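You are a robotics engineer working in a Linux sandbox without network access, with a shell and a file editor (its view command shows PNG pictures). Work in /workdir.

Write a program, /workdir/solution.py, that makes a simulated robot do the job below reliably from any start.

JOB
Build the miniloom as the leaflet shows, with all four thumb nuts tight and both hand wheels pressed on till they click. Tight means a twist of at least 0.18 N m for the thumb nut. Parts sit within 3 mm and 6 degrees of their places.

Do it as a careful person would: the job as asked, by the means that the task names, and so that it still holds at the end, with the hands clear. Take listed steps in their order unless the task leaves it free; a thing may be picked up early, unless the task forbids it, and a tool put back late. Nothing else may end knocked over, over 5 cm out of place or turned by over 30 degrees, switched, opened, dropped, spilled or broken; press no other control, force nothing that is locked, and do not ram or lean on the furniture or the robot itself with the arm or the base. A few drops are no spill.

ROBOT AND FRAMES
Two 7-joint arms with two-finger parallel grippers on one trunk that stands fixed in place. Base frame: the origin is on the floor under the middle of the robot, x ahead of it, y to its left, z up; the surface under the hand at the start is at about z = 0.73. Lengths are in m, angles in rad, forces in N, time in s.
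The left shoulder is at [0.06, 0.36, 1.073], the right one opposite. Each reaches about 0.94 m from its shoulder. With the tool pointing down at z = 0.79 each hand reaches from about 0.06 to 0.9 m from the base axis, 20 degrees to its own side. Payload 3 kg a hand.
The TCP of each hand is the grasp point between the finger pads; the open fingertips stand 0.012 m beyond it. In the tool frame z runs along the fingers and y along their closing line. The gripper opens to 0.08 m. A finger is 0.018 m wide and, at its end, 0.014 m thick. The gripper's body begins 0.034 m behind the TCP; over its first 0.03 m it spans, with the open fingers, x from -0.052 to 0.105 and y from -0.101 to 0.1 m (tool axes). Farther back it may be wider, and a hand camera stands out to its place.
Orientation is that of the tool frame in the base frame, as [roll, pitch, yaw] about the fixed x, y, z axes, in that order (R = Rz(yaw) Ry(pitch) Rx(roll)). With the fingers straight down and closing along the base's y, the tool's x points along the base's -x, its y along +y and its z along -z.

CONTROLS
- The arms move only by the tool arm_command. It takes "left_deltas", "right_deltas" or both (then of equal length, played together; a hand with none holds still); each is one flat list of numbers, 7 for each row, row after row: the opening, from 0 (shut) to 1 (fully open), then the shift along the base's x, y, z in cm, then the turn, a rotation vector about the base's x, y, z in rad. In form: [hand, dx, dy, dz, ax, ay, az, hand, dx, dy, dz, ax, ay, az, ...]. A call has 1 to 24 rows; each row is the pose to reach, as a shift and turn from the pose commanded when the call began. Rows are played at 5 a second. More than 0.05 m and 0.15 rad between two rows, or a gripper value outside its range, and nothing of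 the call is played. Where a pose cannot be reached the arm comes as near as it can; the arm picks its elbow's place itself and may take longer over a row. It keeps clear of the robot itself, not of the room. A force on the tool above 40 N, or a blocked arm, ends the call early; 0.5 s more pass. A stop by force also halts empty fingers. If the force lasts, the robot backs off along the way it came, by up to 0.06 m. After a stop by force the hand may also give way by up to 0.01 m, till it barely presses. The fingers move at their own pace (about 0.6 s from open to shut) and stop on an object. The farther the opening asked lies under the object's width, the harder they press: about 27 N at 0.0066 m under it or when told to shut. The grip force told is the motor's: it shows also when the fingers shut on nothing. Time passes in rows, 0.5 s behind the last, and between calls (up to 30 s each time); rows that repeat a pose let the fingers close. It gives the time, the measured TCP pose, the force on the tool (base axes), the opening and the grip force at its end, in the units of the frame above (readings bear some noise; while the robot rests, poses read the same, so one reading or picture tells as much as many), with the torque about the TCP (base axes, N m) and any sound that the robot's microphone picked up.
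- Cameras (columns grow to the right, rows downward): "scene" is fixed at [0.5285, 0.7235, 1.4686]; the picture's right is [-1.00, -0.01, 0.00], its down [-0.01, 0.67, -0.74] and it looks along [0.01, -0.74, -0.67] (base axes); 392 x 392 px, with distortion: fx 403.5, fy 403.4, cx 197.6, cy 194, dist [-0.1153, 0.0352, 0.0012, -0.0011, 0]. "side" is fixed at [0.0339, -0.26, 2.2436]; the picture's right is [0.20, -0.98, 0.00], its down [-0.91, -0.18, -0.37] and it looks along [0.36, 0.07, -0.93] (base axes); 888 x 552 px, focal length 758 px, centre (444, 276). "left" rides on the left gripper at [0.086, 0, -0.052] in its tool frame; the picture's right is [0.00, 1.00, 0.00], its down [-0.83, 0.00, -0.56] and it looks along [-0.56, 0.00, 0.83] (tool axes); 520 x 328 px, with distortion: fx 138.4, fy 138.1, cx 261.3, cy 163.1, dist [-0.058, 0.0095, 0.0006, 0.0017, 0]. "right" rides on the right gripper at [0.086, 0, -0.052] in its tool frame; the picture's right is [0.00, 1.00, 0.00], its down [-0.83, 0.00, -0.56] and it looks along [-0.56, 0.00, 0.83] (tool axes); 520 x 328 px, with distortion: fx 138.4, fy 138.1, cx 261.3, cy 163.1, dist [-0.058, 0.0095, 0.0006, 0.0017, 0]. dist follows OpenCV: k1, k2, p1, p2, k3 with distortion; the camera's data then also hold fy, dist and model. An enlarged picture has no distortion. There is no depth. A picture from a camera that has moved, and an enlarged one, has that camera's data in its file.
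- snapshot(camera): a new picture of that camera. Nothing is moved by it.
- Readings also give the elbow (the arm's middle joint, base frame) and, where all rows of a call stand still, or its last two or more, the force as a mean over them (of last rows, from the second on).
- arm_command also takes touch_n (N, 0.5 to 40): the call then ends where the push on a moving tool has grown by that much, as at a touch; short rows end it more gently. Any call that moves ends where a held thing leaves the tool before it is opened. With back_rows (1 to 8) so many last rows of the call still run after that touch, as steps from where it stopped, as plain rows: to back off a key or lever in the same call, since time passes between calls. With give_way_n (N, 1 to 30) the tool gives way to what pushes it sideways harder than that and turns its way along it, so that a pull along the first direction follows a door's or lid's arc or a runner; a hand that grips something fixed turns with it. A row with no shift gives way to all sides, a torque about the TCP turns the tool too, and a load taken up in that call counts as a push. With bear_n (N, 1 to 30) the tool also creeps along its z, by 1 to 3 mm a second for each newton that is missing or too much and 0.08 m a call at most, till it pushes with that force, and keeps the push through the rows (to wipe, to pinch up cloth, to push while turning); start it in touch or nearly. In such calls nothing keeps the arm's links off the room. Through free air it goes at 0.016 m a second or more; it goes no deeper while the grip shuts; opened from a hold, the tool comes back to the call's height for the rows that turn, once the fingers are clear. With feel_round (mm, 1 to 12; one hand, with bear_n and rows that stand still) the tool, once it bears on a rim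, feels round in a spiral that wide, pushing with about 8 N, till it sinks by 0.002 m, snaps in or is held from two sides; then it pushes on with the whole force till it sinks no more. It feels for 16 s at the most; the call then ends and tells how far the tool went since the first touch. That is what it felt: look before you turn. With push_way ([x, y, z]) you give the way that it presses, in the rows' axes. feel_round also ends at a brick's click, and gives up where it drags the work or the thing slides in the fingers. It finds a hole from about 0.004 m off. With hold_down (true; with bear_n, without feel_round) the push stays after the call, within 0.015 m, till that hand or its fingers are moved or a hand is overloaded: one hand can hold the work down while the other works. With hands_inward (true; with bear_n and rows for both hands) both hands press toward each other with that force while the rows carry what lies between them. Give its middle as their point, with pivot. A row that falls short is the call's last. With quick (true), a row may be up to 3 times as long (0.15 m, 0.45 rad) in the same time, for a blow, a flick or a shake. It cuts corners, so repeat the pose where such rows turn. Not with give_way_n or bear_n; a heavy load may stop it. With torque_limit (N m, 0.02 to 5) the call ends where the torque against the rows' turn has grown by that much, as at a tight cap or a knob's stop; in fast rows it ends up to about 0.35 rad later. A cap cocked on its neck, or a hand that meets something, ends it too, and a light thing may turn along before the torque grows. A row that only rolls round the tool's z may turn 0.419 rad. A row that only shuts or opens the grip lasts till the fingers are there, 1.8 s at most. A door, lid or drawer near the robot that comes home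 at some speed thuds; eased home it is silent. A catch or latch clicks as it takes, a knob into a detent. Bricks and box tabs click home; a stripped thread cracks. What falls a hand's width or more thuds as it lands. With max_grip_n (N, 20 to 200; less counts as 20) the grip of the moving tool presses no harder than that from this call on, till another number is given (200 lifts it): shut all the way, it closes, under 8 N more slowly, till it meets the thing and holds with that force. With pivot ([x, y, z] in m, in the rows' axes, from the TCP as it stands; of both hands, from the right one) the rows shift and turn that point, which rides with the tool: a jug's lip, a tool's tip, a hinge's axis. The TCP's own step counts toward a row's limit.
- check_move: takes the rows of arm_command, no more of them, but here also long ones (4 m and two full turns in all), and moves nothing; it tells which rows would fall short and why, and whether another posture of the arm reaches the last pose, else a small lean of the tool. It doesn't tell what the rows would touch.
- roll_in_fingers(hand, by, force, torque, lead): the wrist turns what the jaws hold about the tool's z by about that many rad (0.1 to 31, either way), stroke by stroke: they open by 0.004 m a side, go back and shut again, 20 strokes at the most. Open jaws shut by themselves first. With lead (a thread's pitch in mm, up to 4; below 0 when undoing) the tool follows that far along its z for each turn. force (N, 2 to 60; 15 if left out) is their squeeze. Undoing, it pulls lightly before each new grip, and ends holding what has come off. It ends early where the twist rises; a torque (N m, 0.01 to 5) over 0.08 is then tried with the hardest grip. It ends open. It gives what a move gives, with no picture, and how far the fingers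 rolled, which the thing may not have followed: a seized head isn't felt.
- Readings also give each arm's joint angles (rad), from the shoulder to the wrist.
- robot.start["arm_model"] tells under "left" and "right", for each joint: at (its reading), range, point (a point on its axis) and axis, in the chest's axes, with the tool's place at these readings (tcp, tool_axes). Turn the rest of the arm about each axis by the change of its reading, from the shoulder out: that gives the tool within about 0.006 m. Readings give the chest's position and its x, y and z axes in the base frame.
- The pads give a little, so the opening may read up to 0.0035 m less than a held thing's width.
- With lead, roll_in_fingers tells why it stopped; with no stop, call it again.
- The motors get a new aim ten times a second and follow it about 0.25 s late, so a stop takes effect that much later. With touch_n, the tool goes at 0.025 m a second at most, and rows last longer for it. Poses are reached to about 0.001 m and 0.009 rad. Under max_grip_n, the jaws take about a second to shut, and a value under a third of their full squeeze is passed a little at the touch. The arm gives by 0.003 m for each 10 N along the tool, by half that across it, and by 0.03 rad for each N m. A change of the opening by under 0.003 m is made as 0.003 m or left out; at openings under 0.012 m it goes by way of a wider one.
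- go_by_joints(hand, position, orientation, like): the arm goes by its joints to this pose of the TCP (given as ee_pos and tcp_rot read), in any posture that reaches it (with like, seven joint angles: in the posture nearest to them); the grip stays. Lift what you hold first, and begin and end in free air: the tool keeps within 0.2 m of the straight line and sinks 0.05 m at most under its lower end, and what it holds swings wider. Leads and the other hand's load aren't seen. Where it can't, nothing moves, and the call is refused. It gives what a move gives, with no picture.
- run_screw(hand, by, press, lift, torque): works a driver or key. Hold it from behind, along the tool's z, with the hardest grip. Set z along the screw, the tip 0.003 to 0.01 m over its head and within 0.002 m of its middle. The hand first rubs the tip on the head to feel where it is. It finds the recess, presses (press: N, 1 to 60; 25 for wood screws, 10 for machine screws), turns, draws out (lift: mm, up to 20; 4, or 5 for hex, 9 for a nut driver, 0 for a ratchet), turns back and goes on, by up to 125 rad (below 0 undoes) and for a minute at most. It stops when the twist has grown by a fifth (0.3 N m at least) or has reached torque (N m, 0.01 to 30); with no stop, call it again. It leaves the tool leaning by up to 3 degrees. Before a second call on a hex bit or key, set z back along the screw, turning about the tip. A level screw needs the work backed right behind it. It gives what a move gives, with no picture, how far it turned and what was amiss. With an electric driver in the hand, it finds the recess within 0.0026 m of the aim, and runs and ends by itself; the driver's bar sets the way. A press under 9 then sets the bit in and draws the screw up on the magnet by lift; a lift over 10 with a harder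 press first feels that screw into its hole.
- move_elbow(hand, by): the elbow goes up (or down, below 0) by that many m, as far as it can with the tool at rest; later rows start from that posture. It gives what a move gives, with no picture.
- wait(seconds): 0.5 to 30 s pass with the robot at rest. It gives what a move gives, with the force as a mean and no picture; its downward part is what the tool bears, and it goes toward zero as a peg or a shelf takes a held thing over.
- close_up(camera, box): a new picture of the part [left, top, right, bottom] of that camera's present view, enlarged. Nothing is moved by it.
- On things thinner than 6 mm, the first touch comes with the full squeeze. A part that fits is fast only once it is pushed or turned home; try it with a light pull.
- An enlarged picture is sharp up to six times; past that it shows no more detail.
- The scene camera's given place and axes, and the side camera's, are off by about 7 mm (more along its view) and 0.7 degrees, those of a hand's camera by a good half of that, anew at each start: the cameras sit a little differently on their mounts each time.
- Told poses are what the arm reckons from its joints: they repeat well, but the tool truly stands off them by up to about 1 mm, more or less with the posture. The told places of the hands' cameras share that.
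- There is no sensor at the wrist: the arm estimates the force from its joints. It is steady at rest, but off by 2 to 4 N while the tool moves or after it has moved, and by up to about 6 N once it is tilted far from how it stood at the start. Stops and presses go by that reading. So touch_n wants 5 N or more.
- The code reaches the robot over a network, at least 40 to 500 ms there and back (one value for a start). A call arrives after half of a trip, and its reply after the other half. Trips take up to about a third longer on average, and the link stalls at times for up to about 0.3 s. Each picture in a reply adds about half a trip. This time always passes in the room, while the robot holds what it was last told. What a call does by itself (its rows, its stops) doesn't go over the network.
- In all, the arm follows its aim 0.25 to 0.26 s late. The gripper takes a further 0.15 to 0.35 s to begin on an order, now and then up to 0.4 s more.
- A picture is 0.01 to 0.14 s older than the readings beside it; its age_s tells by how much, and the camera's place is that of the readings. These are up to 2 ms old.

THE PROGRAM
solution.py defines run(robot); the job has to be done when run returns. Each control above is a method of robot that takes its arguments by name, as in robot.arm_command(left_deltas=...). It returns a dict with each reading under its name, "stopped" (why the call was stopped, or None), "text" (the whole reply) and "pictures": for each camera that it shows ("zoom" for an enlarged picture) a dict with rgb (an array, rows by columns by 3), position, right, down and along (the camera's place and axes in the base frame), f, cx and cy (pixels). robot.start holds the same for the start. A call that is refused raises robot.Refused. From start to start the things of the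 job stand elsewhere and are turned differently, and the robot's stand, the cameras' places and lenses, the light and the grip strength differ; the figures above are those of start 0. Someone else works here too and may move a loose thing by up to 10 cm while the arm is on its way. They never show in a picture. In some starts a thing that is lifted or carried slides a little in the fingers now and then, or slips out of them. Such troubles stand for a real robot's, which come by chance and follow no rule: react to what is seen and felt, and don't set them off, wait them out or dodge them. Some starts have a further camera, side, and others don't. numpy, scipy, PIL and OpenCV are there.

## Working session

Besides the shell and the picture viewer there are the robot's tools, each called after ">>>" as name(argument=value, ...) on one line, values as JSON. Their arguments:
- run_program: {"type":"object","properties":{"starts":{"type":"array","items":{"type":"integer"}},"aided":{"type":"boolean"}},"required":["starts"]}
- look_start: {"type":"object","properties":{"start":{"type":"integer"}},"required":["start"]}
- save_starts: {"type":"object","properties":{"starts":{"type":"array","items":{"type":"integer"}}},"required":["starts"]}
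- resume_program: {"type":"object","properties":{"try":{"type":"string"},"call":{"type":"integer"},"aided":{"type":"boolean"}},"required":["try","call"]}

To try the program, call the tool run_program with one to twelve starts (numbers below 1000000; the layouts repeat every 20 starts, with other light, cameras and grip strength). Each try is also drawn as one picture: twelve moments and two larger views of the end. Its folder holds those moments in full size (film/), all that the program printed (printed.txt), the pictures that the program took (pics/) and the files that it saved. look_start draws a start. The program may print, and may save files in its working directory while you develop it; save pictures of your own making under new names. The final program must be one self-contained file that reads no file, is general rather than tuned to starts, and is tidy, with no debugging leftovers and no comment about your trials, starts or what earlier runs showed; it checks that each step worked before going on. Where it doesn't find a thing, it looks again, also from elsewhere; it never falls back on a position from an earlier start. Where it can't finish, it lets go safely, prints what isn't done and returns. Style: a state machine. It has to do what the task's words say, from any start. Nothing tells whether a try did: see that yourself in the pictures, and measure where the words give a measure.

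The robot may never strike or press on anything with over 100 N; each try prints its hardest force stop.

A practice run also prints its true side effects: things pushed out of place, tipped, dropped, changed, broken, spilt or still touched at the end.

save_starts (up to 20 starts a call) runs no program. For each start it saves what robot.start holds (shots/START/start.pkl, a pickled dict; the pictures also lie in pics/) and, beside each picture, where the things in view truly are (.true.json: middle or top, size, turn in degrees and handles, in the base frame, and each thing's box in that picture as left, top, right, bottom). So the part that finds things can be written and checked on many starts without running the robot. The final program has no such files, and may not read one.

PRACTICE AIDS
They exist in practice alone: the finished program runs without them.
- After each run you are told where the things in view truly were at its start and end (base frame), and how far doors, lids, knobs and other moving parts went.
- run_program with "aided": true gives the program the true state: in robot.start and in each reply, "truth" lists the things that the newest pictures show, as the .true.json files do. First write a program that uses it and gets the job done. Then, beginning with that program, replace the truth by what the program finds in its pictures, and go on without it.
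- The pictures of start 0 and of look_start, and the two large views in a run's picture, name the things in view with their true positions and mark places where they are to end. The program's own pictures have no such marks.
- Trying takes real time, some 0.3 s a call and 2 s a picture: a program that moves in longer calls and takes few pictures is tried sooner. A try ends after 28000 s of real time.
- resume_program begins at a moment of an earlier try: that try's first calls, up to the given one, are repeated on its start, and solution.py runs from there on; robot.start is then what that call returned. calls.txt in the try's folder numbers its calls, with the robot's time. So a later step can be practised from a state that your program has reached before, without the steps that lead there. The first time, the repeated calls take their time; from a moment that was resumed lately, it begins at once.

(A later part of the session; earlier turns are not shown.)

View /workdir/pics/a.jpg

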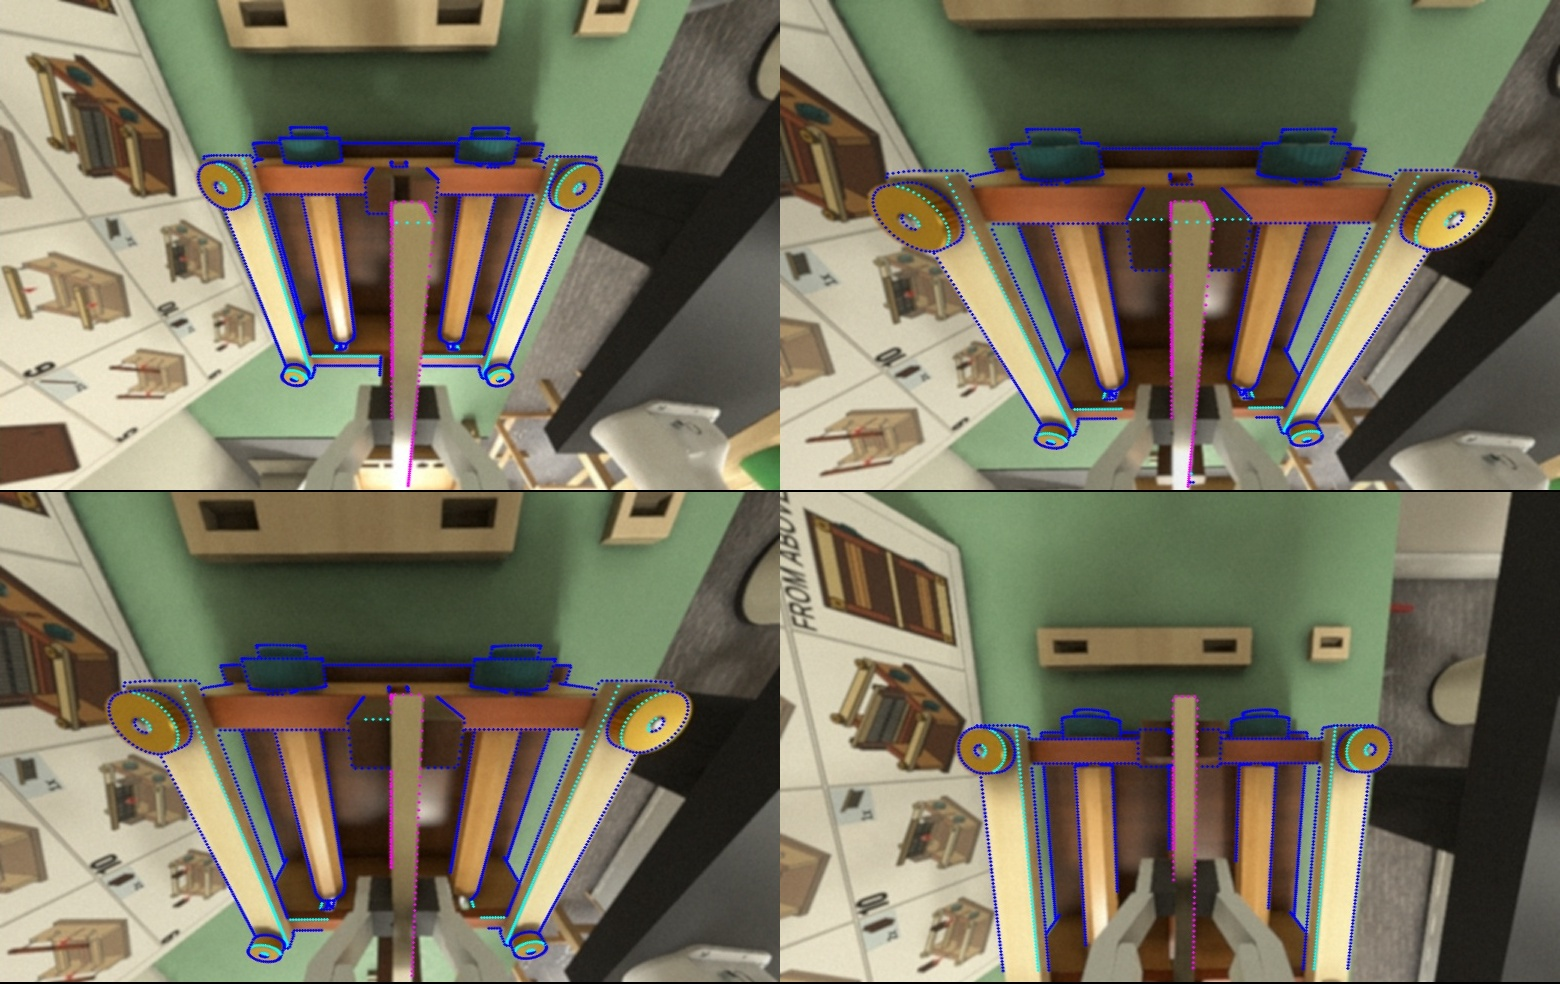

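```bash
cd /workdir && wc -l src/* && cat src/h_build.py
```

```text
   176 src/a_geom.py
   110 src/b_kit.py
   194 src/c_vision.py
   139 src/d_arm.py
   129 src/e_bench.py
   437 src/f_plan.py
   325 src/g_find.py
   582 src/h_build.py
  2092 total


# ---------------------------------------------------------------- the job, as a state machine

AHEAD = (120, 0, 400, 176)
BROAD = (10, 0, 510, 315)
WIDE = (50, 0, 470, 270)
ALONG = (130, 0, 390, 260)
TOUCH, FIRM_PUSH = 8, 31
TIGHT, THREAD_PITCH, STROKE = 0.21, 1.0, 2.4
FASTENED = ('nut', 'wheel')
MOST_MISHAPS, MOST_PLANS = 25, 120


class Mishap(Exception):
    """A step did not work; the machine recovers and plans anew."""


class Builder:
    """Each state is a method that returns the next state, or None at the end."""

    def __init__(self, robot):
        self.robot = robot
        self.arms = {hand: Arm(robot, hand) for hand in SIDES}
        self.arm = self.bench = self.planner = self.job = None
        self.held, self.taken_at, self.braced = None, None, False
        self.leads, self.guesses, self.doubted, self.views, self.entries, self.flaws = [], [], [], [], [], []
        self.mishaps = self.plans = self.searches = self.sweeps = self.setbacks = self.attempts = 0
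        self.height = self.proofs = 0

    def run(self):
        state = self.find_plate
        while state:
            state = self.step(state)

    def step(self, state):
        try:
            return state()
        except (Mishap, self.robot.Refused) as mishap:
            print(f'{state.__name__}: {mishap}')
            self.mishaps += 1
            return self.recover if self.mishaps < MOST_MISHAPS else self.finish

    # -- helpers

    def route(self, arm, start, goal, held=None):
        part = None if held is None else self.job.part
        load = [] if held is None else [carry(held, part.shape.skin)]
        return Relief(self.bench.bodies(part)).route(arm.hand, start, goal, load)

    def travel(self, arm, goal, held=None):
        corners = self.route(arm, arm.pose, goal, held) if self.bench else [goal, goal]
        if corners is None:
            raise Mishap('no way leads there')
        self.follow(arm, corners, 0.045 if held is None else 0.03)

    def follow(self, arm, corners, stride):
        arm.raise_elbow()
        self.go(arm, *corners[:-1], stride=stride)
        arm.straighten()
        if length(corners[-1][:3, 3] - arm.pose[:3, 3]) > 3 * MM:
            self.go(arm, corners[-1], stride=stride)

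    @staticmethod
    def go(arm, *corners, **options):
        stopped = arm.move(*corners, **options)
        if stopped:
            raise Mishap(stopped)

    def park(self, arm):
        if length(arm.pose[:3, 3] - PARKED[arm.hand][:3, 3]) > 0.03:
            self.travel(arm, PARKED[arm.hand])

    def take_arm(self, hand):
        self.park(self.arms['left' if hand == 'right' else 'right'])
        self.arm = self.arms[hand]
        return self.arm

    def view_from(self, hand, eye, rotation=DOWN):
        """A view from that place, or from as near to it as the arm reaches."""
        arm, tool = self.take_arm(hand), pose(eye, rotation) @ at(-86, 0, 52)
        ease = SHOULDERS[hand] + 0.45 * X - tool[:3, 3]
        choices = [shifted(tool, share * ease) for share in np.linspace(0, 1, 30)]
        self.travel(arm, next((choice for choice in choices if reach_margin(hand, choice) > 0.015
                               and self.route(arm, arm.pose, choice)), choices[-1]))
        return arm.look(AHEAD)

    def look_round(self, centre):
        """Views of a place on the table from four sides."""
        hand, views = 'left' if centre[1] > 0 else 'right', []
        for yaw in (0.9, 0.1, -0.8, -1.9):
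            swing = turn(Z * yaw * SIDES[hand]) @ turn(Y * -0.15)
            views.append(self.view_from(hand, np.r_[centre[:2], TABLE_Z] + swing @ (-0.07, 0, 0.33), swing @ DOWN))
        return views

    def look_all_over(self, shift):
        views = []
        for row, y in enumerate((0.42, 0.2, -0.03, -0.27, -0.5)):
            for x, skew in ((-0.13, -0.04), (0.07, 0.04))[::BOTH[row % 2]]:
                eye = self.bench.origin[:3, 3] + (x, y + skew, 0.34) + shift
                views.append(self.view_from('left' if y > 0 else 'right', eye))
        return views

    def scene(self, views, *without):
        return Scene(views, self.bench.table, self.bench.bodies(*without))

    def lose(self, part, *frames):
        """Strikes a part off the bench, to be looked for round its last known pose and at the other poses."""
        for parts in (self.bench.loose, self.bench.fitted):
            if part in parts:
                parts.remove(part)
        self.leads.append(part.centre)
        self.guesses += [(part.kind, frame) for frame in frames or [part.frame]]

    def goal(self, short=0.0):
        """The tool pose that holds the part so many mm short of its place."""
        target = self.job.target
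        frame = target.frame if target.seat is None else self.bench.plate.frame @ target.seat
        return shifted(frame, way_out(self.job.kind, frame) * short * MM) @ inverse(self.held)

    def outward(self):
        return unit(self.goal(1)[:3, 3] - self.goal()[:3, 3])

    def shortfall(self):
        """How many mm the held part is still short of its place."""
        return (self.arm.pose[:3, 3] - self.goal()[:3, 3]) @ self.outward() / MM

    def measure_part(self, closely):
        """Finds the held part in a new picture, which it returns."""
        arm, part = self.arm, self.job.part
        self.check_grip()
        part.frame = arm.pose @ self.held
        if closely and part.kind not in LONG_GRIPS:
            view = arm.look(arm.window(np.vstack([part.corners + 0.02 * way for way in (X, -X, Y, -Y, -2 * Z)])))
        else:
            view = arm.look(ALONG if closely else WIDE)
        self.held = fit_held(part, self.held, arm.pose, [view], self.bench.fitted).frame
        view.blockers.append((part.shape, arm.pose @ self.held))
        return view

    def measure(self, spread):
        """Finds the held part in a new picture, and the loom in all those taken since it was last touched."""
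        self.views.append(self.measure_part(bool(self.views)))
        if not self.measure_loom(self.views, spread):
            raise Mishap('the loom is not where it was')

    def measure_loom(self, views, spread):
        loom = fit_loom(self.bench, views, spread)
        self.bench.move_plate(loom.frame)
        return loom.quality > 0.4

    def feel_in(self, enough):
        """While the part rests on a rim and still gets on, feels round for the opening."""
        before = np.inf
        while enough < self.shortfall() < before - 2 and self.holding():
            before = self.shortfall()
            self.arm.play([self.arm.pose] * 3, bear_n=TOUCH, feel_round=3, push_way=(-self.outward()).tolist())

    def holding(self):
        return self.arm.holds(self.job.grasp.width, self.job.grasp.rough)

    def check_grip(self):
        if not self.holding():
            raise Mishap(f'the {self.job.kind} is not in the fingers')

    # -- getting to know the table

    def find_plate(self):
        arm = self.take_arm('right')
        for place in ((0.52, -0.06, 1.14), (0.45, -0.2, 1.2), (0.45, 0.1, 1.2)):
            self.travel(arm, pose(place + 0.01 * self.mishaps * Y, DOWN))
            plate = find_base(arm.look(BROAD), [])
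            if plate is not None:
                self.bench = Bench(plate)
                return self.calibrate
        raise Mishap('the base plate is not to be seen')

    def calibrate(self):
        """Looks at the plate with each wrist turned four ways, to learn how its camera sits."""
        plate, plates = self.bench.plate.frame, []
        for hand in ('right', 'left'):
            views = []
            for yaw, tilt in ((-1.4, 0), (0, 0.25), (0, -0.3), (0.9, 0)):
                swing = turn(Z * yaw * SIDES[hand]) @ turn(Y * tilt)
                views.append(self.view_from(hand, plate[:3, 3] + swing @ (-0.06, 0, 0.25), swing @ DOWN))
            starts = [shifted(plate, 0.012 * way) for way in (0 * X, X, -X, Y, -Y)]
            agreement, mount, plate = max((fit_mount(views, start) for start in starts), key=lambda found: found[0])
            if agreement < 0.6:
                raise Mishap('the plate does not look the same from all sides')
            self.arm.mount = mount
            plates.append(plate)
        self.bench = Bench(nudged(plates[0], step_between(*plates) / 2))
        self.planner = Planner(self.bench)
        return self.survey

    def survey(self):
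        """Looks over the whole table, from new places each time."""
        bench = self.bench
        views = self.look_all_over(((0, 0, 0), (0.04, -0.1, -0.03), (-0.03, 0.09, -0.03))[self.sweeps % 3])
        self.sweeps += 1
        if all(body.kind != 'leaflet' or body.centre[1] > bench.high[1] for body in bench.fixed):
            bench.fixed.append(find_leaflet(views, bench.origin))
        for upright in (False, True) if bench.loose or bench.fitted else (True,):
            self.leads += find_parts(bench, views, -np.inf, np.inf, bench.rests, upright)
        return self.plan

    def search(self):
        """Looks round a place for missing parts, however they lie."""
        centre = self.leads[0]
        self.leads = [lead for lead in self.leads if length((lead - centre)[:2]) > 0.05]
        views = self.look_round(centre)
        if length((centre - self.bench.plate.centre)[:2]) < 0.2:
            self.measure_loom(views, 6)
        self.searches += 1
        for upright in (False, True):
            leads = find_parts(self.bench, views, centre[:2] - 0.28, centre[:2] + 0.28, self.guesses + self.bench.rests, upright)
            self.leads += [lead for lead in leads if length((lead - centre)[:2]) > 0.05 and self.searches < 6]
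        return self.plan

    # -- mishaps

    def recover(self):
        arm, job = self.arm, self.job
        if self.taken_at is not None:
            self.planner.bar(job.hand, self.taken_at)
        if self.held is not None:
            if self.holding():
                return self.withdraw
            job.part.frame, self.held = arm.pose @ self.held, None
            self.lose(job.part, job.source.frame, shifted(job.target.frame, (job.kind == 'nut') * 6.5 * MM * Z))
            arm.grip(min(arm.width + 0.012, job.source.opening(job.grasp)))
        self.unbrace()
        for other in self.arms.values():
            if length(other.pose[:3, 3] - MEETING) < 0.12:
                other.move(other.pose @ at(0, 0, -130), stride=0.02)
        if arm.pose[2, 3] < TABLE_Z + 0.2:
            arm.move(shifted(arm.pose, 0.06 * way_in(arm.pose)), stride=0.015)
        return self.plan if self.planner else self.find_plate

    def withdraw(self):
        """Backs a held part away to try again; the second time, it is put down to be taken anew."""
        job, arm, bench = self.job, self.arm, self.bench
        self.setbacks += 1
        if self.setbacks > 4:
            return self.finish
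        clear = ENTRIES[job.kind][0] + 10
        if length(arm.pose[:3, 3] - self.goal()[:3, 3]) < clear * MM:
            self.go(arm, shifted(arm.pose, self.outward() * (clear - self.shortfall()) * MM), stride=0.005)
        self.unbrace()
        self.take_arm(job.hand)
        if self.views and not self.measure_loom(self.views, 6):
            self.go(arm, shifted(arm.pose, 0.12 * Z))
            view = self.measure_part(False)
            plate = find_base(view, bench.fixed)
            if plate is not None:
                bench.move_plate(plate)
                self.measure_loom([view], 8)
        if self.setbacks > 1:
            self.planner.bar(job.hand, job.target.frame @ job.grasp.tool)
            refuge = self.planner.refuge(job)
            if refuge:
                job.target, job.sequel = refuge, None
        return self.carry

    # -- one transfer

    def plan(self):
        bench, kind = self.bench, self.bench.next_kind()
        self.plans, self.taken_at = self.plans + 1, None
        if kind is None or self.plans > MOST_PLANS:
            return self.finish
        if any(map(bench.unfound, SEATS)):
            if self.leads:
                return self.search
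            if self.sweeps < (3 if bench.unfound(kind) else 2):
                return self.survey
        else:
            self.leads, self.guesses, self.sweeps, self.searches = [], [], 0, 0
        for part, seat, twist in itertools.product(bench.loose, bench.free_seats(kind), likenesses(kind)):
            if part.kind == kind not in FASTENED and part.upright and part.off(bench.plate.frame @ seat @ twist) < 2:
                bench.seat(part, seat @ twist)
                return self.plan
        self.views, self.setbacks = [], 0
        self.job = self.planner.next_transfer(kind) if any(part.kind == kind for part in bench.loose) else None
        if self.job is None and self.mishaps < MOST_MISHAPS:
            for part in [part for part in bench.loose if part.kind == kind]:
                self.lose(part)
            self.planner.barred, self.mishaps = [], self.mishaps + 5
            return self.plan
        return self.approach if self.job else self.finish

    def approach(self):
        """Goes over the part if the arm can follow the whole transfer; if not from here, perhaps from nearer by."""
        job = self.job
        arm = self.take_arm(job.hand)
        pick, place = (site.frame @ job.grasp.tool for site in (job.source, job.target))
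        nearer = pose((0.45, 0.6 * pick[1, 3], TABLE_Z + 0.24), pick[:3, :3])
        for last in (False, True):
            there = self.route(arm, arm.pose, shifted(pick, 0.07 * way_in(pick)))
            onward = self.route(arm, pick, place, inverse(job.grasp.tool))
            reached = there and arm.can_follow(there + [pick])
            if reached and onward and arm.can_follow(there + onward):
                job.part.frame, arm.opening = job.source.frame, min(job.source.opening(job.grasp), FULL_OPENING)
                self.taken_at = pick
                self.follow(arm, there, 0.045)
                return self.inspect
            way = None if last else self.route(arm, arm.pose, nearer)
            if way and arm.can_follow(way):
                self.follow(arm, way, 0.045)
        self.planner.bar(job.hand, place if reached else pick)
        return self.plan

    def inspect(self):
        """Finds the part anew from right over it, and sees whether its neighbours are still in their places."""
        job, arm, part = self.job, self.arm, self.job.part
        views = [arm.look(WIDE)] + ([] if job.kind in LONG_GRIPS else [arm.look(arm.window(part.corners))])
        bare = self.scene(views[:1], *self.bench.loose)
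        gone = [other for other in self.bench.loose if other is not part and bare.support(other.kind, other.frame) < -0.5
                and all(length(other.centre - place) > 0.01 for place in self.doubted)]
        self.doubted += [other.centre for other in gone]
        scene = self.scene(views, part)
        sighting = scene.locate(part.kind, part.frame, 5)
        if sighting.fit.count > 15 and sighting.sure < 0.45:
            gone.append(part)
        for other in gone:
            self.lose(other)
        found = sighting.frame if sighting.fit.count > 15 else part.frame
        spins = part.kind == 'nut' or part.kind == 'wheel' and not part.upright
        turned = scene.right_way_round(part.kind, sighting).frame if spins and not gone else found
        if turned[2, :3] @ found[2, :3] < -0.9 and np.abs(found[2, :3]).max() > 0.99:
            part.frame = turned
            return self.plan
        part.frame = pose(found[:3, 3], part.frame[:3, :3]) if spins else found
        job.source = self.planner.source(part)
        return self.plan if gone or job.source.gaps(job.grasp).min() < -1 * MM else self.grasp

    def grasp(self):
        job, arm = self.job, self.arm
        tool = job.part.frame @ job.grasp.tool
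        up = way_in(tool)
        arm.move(shifted(tool, 0.06 * up), shifted(tool, 0.025 * up), stride=0.005, touch_n=TOUCH) \
            or arm.move(shifted(tool, 0.021 * up), tool, stride=0.005, touch_n=TOUCH)
        self.taken_at = tool
        if arm.pose[2, 3] - tool[2, 3] > 3 * MM:
            raise Mishap(f'the hand touched something over the {job.kind}')
        centred = (job.kind == 'nut', True, False)
        self.held = shifted(inverse(job.grasp.tool), np.where(centred, 0, carry(inverse(arm.pose), tool[:3, 3])))
        arm.grip(0)
        self.check_grip()
        slides = job.kind == 'heddle' and job.part.upright and job.target.seat is None and not job.sequel
        return self.slide if slides else self.lift

    def slide(self):
        arm = self.arm
        shift = self.job.target.frame[:3, 3] - self.job.source.frame[:3, 3]
        along = self.job.part.frame[:3, 0]
        end = shifted(arm.pose, along * (along @ shift))
        self.go(arm, shifted(arm.pose, 3 * MM * Z), shifted(end, 3 * MM * Z), end, stride=0.008)
        return self.release

    def lift(self):
        job, arm = self.job, self.arm
        self.go(arm, shifted(arm.pose, 0.02 * way_out(job.kind, job.part.frame)), stride=0.005)
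        self.check_grip()
        return self.carry

    def carry(self):
        job, self.taken_at = self.job, None
        if job.sequel:
            self.travel(self.arm, self.goal(), self.held)
            return self.hand_over
        if job.target.seat is None:
            self.travel(self.arm, self.goal(40), self.held)
            return self.lay_down if job.grasp.rough else self.set_down
        self.entries, self.attempts, self.arm.sounds = list(ENTRIES[job.kind]), 0, ''
        return self.sight

    def hand_over(self):
        """The other hand takes the part in the air; only then does this one let go."""
        giver, taker, sequel = self.arm, self.arms[self.job.sequel.hand], self.job.sequel
        self.measure_part(True)
        self.go(giver, self.goal(), stride=0.01)
        tool = giver.pose @ self.held @ sequel.grasp.tool
        ready = tool @ at(0, 0, -130)
        taker.opening = opening = (sequel.grasp.width + 12) * MM
        self.go(taker, shifted(ready, SIDES[taker.hand] * 0.1 * Y), ready, tool @ at(0, 0, -50))
        stopped = taker.move(tool, stride=0.005, touch_n=TOUCH)
        if not stopped:
            taker.grip(0)
        if stopped or not taker.holds(sequel.grasp.width):
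            taker.grip(opening)
            self.go(taker, ready)
            raise Mishap(f'the other hand could not take the {sequel.kind}')
        giver.grip((self.job.grasp.width + 12) * MM)
        self.job, self.arm, self.held = sequel, taker, inverse(sequel.grasp.tool)
        back = giver.pose @ at(0, 0, -130)
        self.go(giver, back, shifted(back, SIDES[giver.hand] * 0.1 * Y), stride=0.02)
        self.park(giver)
        self.measure_part(True)
        return self.carry

    def sight(self):
        """Hovers beside the seat, so that the part does not hide it."""
        hover = self.goal(self.entries[0] + 22)
        side = hover[:3, 1] * np.sign(hover[:3, 1] @ (self.bench.plate.centre - hover[:3, 3]))
        self.travel(self.arm, shifted(hover, side * 0.04 * (self.job.kind == 'frame')), self.held)
        self.views = []
        self.measure(6)
        return self.brace if self.job.kind == 'wheel' and not self.braced else self.align

    def brace(self):
        """The left hand takes hold of the left side of the loom, opposite the wheel's seat."""
        left = self.arms['left']
        hold = levelled(self.bench.plate.frame) @ at(np.sign(self.job.target.seat[0, 3]) * 36, 90, 63) @ pose(rotation=DOWN)
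        left.opening = 0.034
        self.travel(left, shifted(hold, 0.035 * Z))
        self.braced = True
        self.go(left, hold, stride=0.005, touch_n=TOUCH)
        left.grip(0)
        if not left.holds(16):
            raise Mishap('the left hand has no hold on the loom')
        self.views = []
        return self.align

    def unbrace(self):
        left = self.arms['left']
        if self.braced:
            left.grip(0.034)
            left.move(shifted(left.pose, 0.07 * Z))
            self.braced = False

    def set_down(self):
        self.measure_part(True)
        self.arm.move(self.goal(25), self.goal(-1), stride=0.005, touch_n=TOUCH)
        if self.job.kind in dict(RESTING):
            self.feel_in(4)
        self.check_grip()
        if self.shortfall() > 5:
            raise Mishap(f'something is in the way of the {self.job.kind}')
        return self.release

    def lay_down(self):
        """Lets a roughly held part settle on the table, where it is then looked for anew."""
        job, arm = self.job, self.arm
        arm.move(self.goal(25), self.goal(), stride=0.005, touch_n=TOUCH)
        arm.grip(job.target.opening(job.grasp))
        job.part.frame, self.held = job.target.frame, None
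        self.lose(job.part)
        raise Mishap(f'the {job.kind} had to be laid down')

    def align(self):
        """Hovers just short of the seat until a picture asks for no more than a small correction."""
        hover = self.entries[0] + 5
        for _ in range(3):
            self.go(self.arm, self.goal(hover + 10), self.goal(hover), stride=0.005)
            self.measure(2.5)
            if length(step_between(self.arm.pose, self.goal(hover)) * (1, 1, 1, 0.1, 0.1, 0.1)) < 4 * MM:
                break
        return self.insert

    def insert(self):
        arm, kind, entry = self.arm, self.job.kind, self.entries[0]
        depth = self.entries[1] + 5 if self.entries[1:] else -2
        enough = max(depth, 0) + {'nut': 9.5, 'wheel': 4}.get(kind, 3)
        arm.move(self.goal(entry + 2.5), stride=0.003, touch_n=TOUCH)
        arm.move(self.goal(entry + 2), self.goal(depth), stride=0.003, touch_n=TOUCH)
        self.feel_in(enough)
        self.check_grip()
        aside = length((arm.pose - self.goal(self.shortfall()))[:3, 3]) / MM
        if -4 < self.shortfall() < enough and aside < 3.5 + self.attempts:
            self.entries.pop(0)
            self.attempts, self.proofs, self.height = 0, 0, self.shortfall()
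            return self.align if self.entries else {'nut': self.screw, 'wheel': self.press}.get(kind, self.release)
        self.attempts += 1
        if self.attempts > 2:
            raise Mishap(f'the {self.job.kind} does not go in')
        self.go(arm, shifted(arm.pose, self.outward() * (entry + 10 - self.shortfall()) * MM), stride=0.005)
        self.views = []
        self.measure(5)
        return self.align

    def screw(self):
        """One stroke of the wrist. A nut is tight once it has twice withstood the twist and then held against the hand."""
        arm = self.arm
        arm.grip(0)
        withstood = (self.height < 2 or self.attempts > 8) and arm.twist(0.7, swing=0.035, torque_limit=TIGHT)
        angle = min(STROKE - arm.roll, 0.8 if withstood else np.inf)
        arm.twist(angle, 0.8 * MM, 0.06 if withstood else 0.41)
        self.height = max(self.height - THREAD_PITCH * angle / (2 * np.pi), 0.3)
        borne = arm.torque[2]
        arm.grip(0.037)
        self.proofs += bool(withstood) and borne - arm.torque[2] > 0.08
        self.attempts += 1
        if self.proofs < 2 and self.attempts < 24:
            return self.regrip
        if self.proofs < 2:
            self.flaws.append('a thumb nut did not prove tight')
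        return self.release

    def regrip(self):
        """Turns the open hand back and sees how far the nut has come."""
        arm, nut = self.arm, self.job.part
        if arm.roll > STROKE - 1.5:
            arm.twist(-STROKE - arm.roll)
        nut.frame = self.goal(self.height) @ self.held
        if self.attempts % 2:
            view = arm.look(arm.window(carry(nut.frame, 2 * nut.shape.corners)))
            found = fit([(nut.shape, ALONE)], nut.frame, [view], [], (0.3, 0.3, 4, 0.1, 0.1, 0.1), (4, 3, 2, 1, 1))
            if found.quality > 0.5:
                self.height = max(self.height + 0.7 * (found.frame[2, 3] - nut.frame[2, 3]) / MM, 0.3)
        above = self.goal(self.height) @ self.held @ self.job.grasp.tool
        arm.play([pose(above[:3, 3], turn(Z * lean_and_yaw(arm.hand, arm.pose)[1]) @ DOWN)])
        return self.screw

    def press(self):
        """Pushes the wheel along its axle till it clicks; if it does not, again with the shut fingertips."""
        arm, out = self.arm, self.outward()
        while 'snap' not in arm.sounds and arm.force @ out < FIRM_PUSH + 2 * self.attempts and self.shortfall() > -30:
            if arm.move(shifted(arm.pose, -2 * MM * out), stride=MM):
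                break
        arm.move(shifted(arm.pose, out * (arm.force @ out) * 0.45 * MM), stride=0.003)
        if 'snap' in arm.sounds:
            return self.release
        self.attempts += 1
        if self.attempts > 2:
            raise Mishap('the wheel does not click')
        if self.attempts == 1:
            arm.grip(0.055)
            self.go(arm, shifted(self.goal(25), -0.002 * Z), stride=0.008)
            arm.grip(0)
            arm.move(shifted(self.goal(-10), -0.002 * Z), stride=0.003, touch_n=TOUCH)
        return self.press

    def release(self):
        job, arm, out = self.job, self.arm, self.outward()
        job.part.frame, self.held = job.target.frame, None
        if job.target.seat is not None:
            self.bench.seat(job.part, job.target.seat)
        arm.grip(job.target.opening(job.grasp))
        arm.move(shifted(arm.pose, 0.015 * out), shifted(arm.pose, 0.015 * out + 0.055 * Z), stride=0.012)
        self.unbrace()
        return self.check

    def check(self):
        """Sees that the part is where it was put, if need be from more sides; with the heddle, the blocks too.
        Nuts and wheels have shown it by holding."""
        def in_place(part):
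            sighting = self.scene(views, part).locate(part.kind, part.frame, 3)
            return sighting.fit.quality > 0.62 and part.off(sighting.frame) < 3.5

        job, views = self.job, [self.arm.look(WIDE)]
        fitted, unsure = job.part.seat is not None, [job.part]
        if fitted:
            self.measure_loom(views, 6)
            unsure = [] if job.kind in FASTENED else self.bench.fitted[-3:] if job.kind == 'heddle' else unsure
        unsure = [part for part in unsure if not in_place(part)]
        if fitted and unsure:
            views = self.look_round(job.part.centre)
            self.measure_loom(views, 6)
        for part in [part for part in unsure if not in_place(part)]:
            print(f'check: the {part.kind} is not where it was put')
            self.lose(part)
        return self.plan

    def finish(self):
        """Sets down whatever is still held, takes the hands away and tells what is not done."""
        with contextlib.suppress(Mishap, self.robot.Refused):
            if self.held is not None:
                self.arm.move(shifted(self.arm.pose, (TABLE_Z - self.arm.pose[2, 3]) * Z), stride=0.005, touch_n=TOUCH)
                self.arm.grip(self.arm.width + 0.012)
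            self.unbrace()
        for arm in self.arms.values():
            with contextlib.suppress(Mishap, self.robot.Refused):
                self.park(arm)
        missing = [kind for kind in SEATS for _ in (self.bench.free_seats(kind) if self.bench else SEATS[kind])]
        undone = self.flaws + (['not fitted: ' + ', '.join(missing)] if missing else [])
        print('; '.join(undone) or 'The miniloom is built.')
        return None


def run(robot):
    Builder(robot).run()
```

```bash
cd /workdir && cat build.sh res.sh lg.sh f.sh && cat /tmp/e1.py
```

```text
#!/bin/bash
cd /workdir; cat src/*.py "$@" > solution.py; python3 -m py_compile solution.py
#!/bin/bash
# res.sh RUNDIR CALL [extra files]: build a solution that resumes from a saved state
cd /workdir; python3 -c "
import zlib,base64,sys
print('RESUME=(%d,%r)'%(int('$2'),base64.b64encode(zlib.compress(open('runs/$1/s%03d.pkl'%int('$2'),'rb').read())).decode()))" > /tmp/res.py; shift; shift; ./build.sh x_dev.py /tmp/res.py "$@"
#!/bin/bash
# lg.sh RUN [from] [to]: condensed log
cd /workdir/runs/$1* ; awk -v a=${2:-0} -v b=${3:-9999} '/^[0-9]/{c=$1} c>=a&&c<=b' log.txt | grep -vE '^[0-9]+ t[0-9]+ r[0-9]+ (plan|grasp|lift|carry|inspect|check|sight|align) ' | sed -E 's/-?0\.0([],])/0\1/g; s/\.0([],])/\1/g; s/, / /g; s/the force on the tool changed by as much.*/touch/' | cut -c1-${W:-170}
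#!/bin/bash
# f.sh RUN PATTERN FROM TO [nth]: log lines round a match
L=$(ls -d /workdir/runs/$1*)/log.txt; n=$(grep -n "$2" $L | sed -n "${5:-1}p" | cut -d: -f1); sed -n "$((n+$3)),$((n+$4))p" $L | grep -vE " plan | search |MISSING \[\]| grasp $| lift $| carry $|inspect| check $"| sed -E 's/\.0([],])/\1/g; s/, / /g; s/the force on the tool changed by as much.*/touch/; s/ r[0-9]+ / /' | cut -c1-${W:-150}
def EXP(B,n):
    a=B.arm; entry=B.entries[0]
    def err(off=np.zeros(6)): return r1(step_between(nudged(B.goal(B.shortfall()),off),a.pose)[[0,1,3,4,5]]*1e3)
    def trial(dx,dy,dyaw,dither):
        B.views=[]; a.move(B.goal(entry+15),B.goal(entry+5),stride=.005); B.measure(4); B.measure(2.5)
        off=np.array([dx,dy,0,0,0,dyaw])*1e-3; g=lambda s:nudged(B.goal(s),off)
        a.move(g(entry+2.5),stride=.003,touch_n=TOUCH); e1=err(off); h=B.held.copy()
        if dither:
            P=[shifted(g(s),dither*MM*np.array([np.cos(t),np.sin(t),0])) for s,t in zip(np.linspace(entry+1,entry-4,19),np.arange(19)*np.pi/3)]
            s=a.play(P+[g(entry-6)]*2,touch_n=12)
        else: s=a.move(g(entry+2),g(entry-6),stride=.003,touch_n=TOUCH)
        e2=err(off); F=r1(a.force,0); sh=B.shortfall(); B.measure_part(True); piv=step_between(h,B.held)[4]*1e3
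        print((dx,dy,dyaw),dither,'e1',e1,'e2',e2[:2],e2[4],'F',F,f'sh {sh:.0f} piv {piv:.0f}','STOP' if s else '')
        ok=abs(piv)<15 and not s
        if ok and abs(B.goal()[2,0])>.04: a.move(B.goal(-1),stride=.003,touch_n=10); B.measure_part(True)
        a.move(shifted(a.pose,Z*(entry+10-B.shortfall())*MM),stride=.004)
    for o in [(0,0,0)]*3+[(1,0,0),(-1,0,0),(0,1,0),(0,-1,0),(0,0,8),(0,0,-8),(1.8,0,0),(-1.8,0,0),(0,1.8,0),(0,-1.8,0)]:
        for d in (0,1.2):
            trial(*o,d)
            if abs(B.goal()[2,0])>.06: trial(0,0,0,1.2)
```

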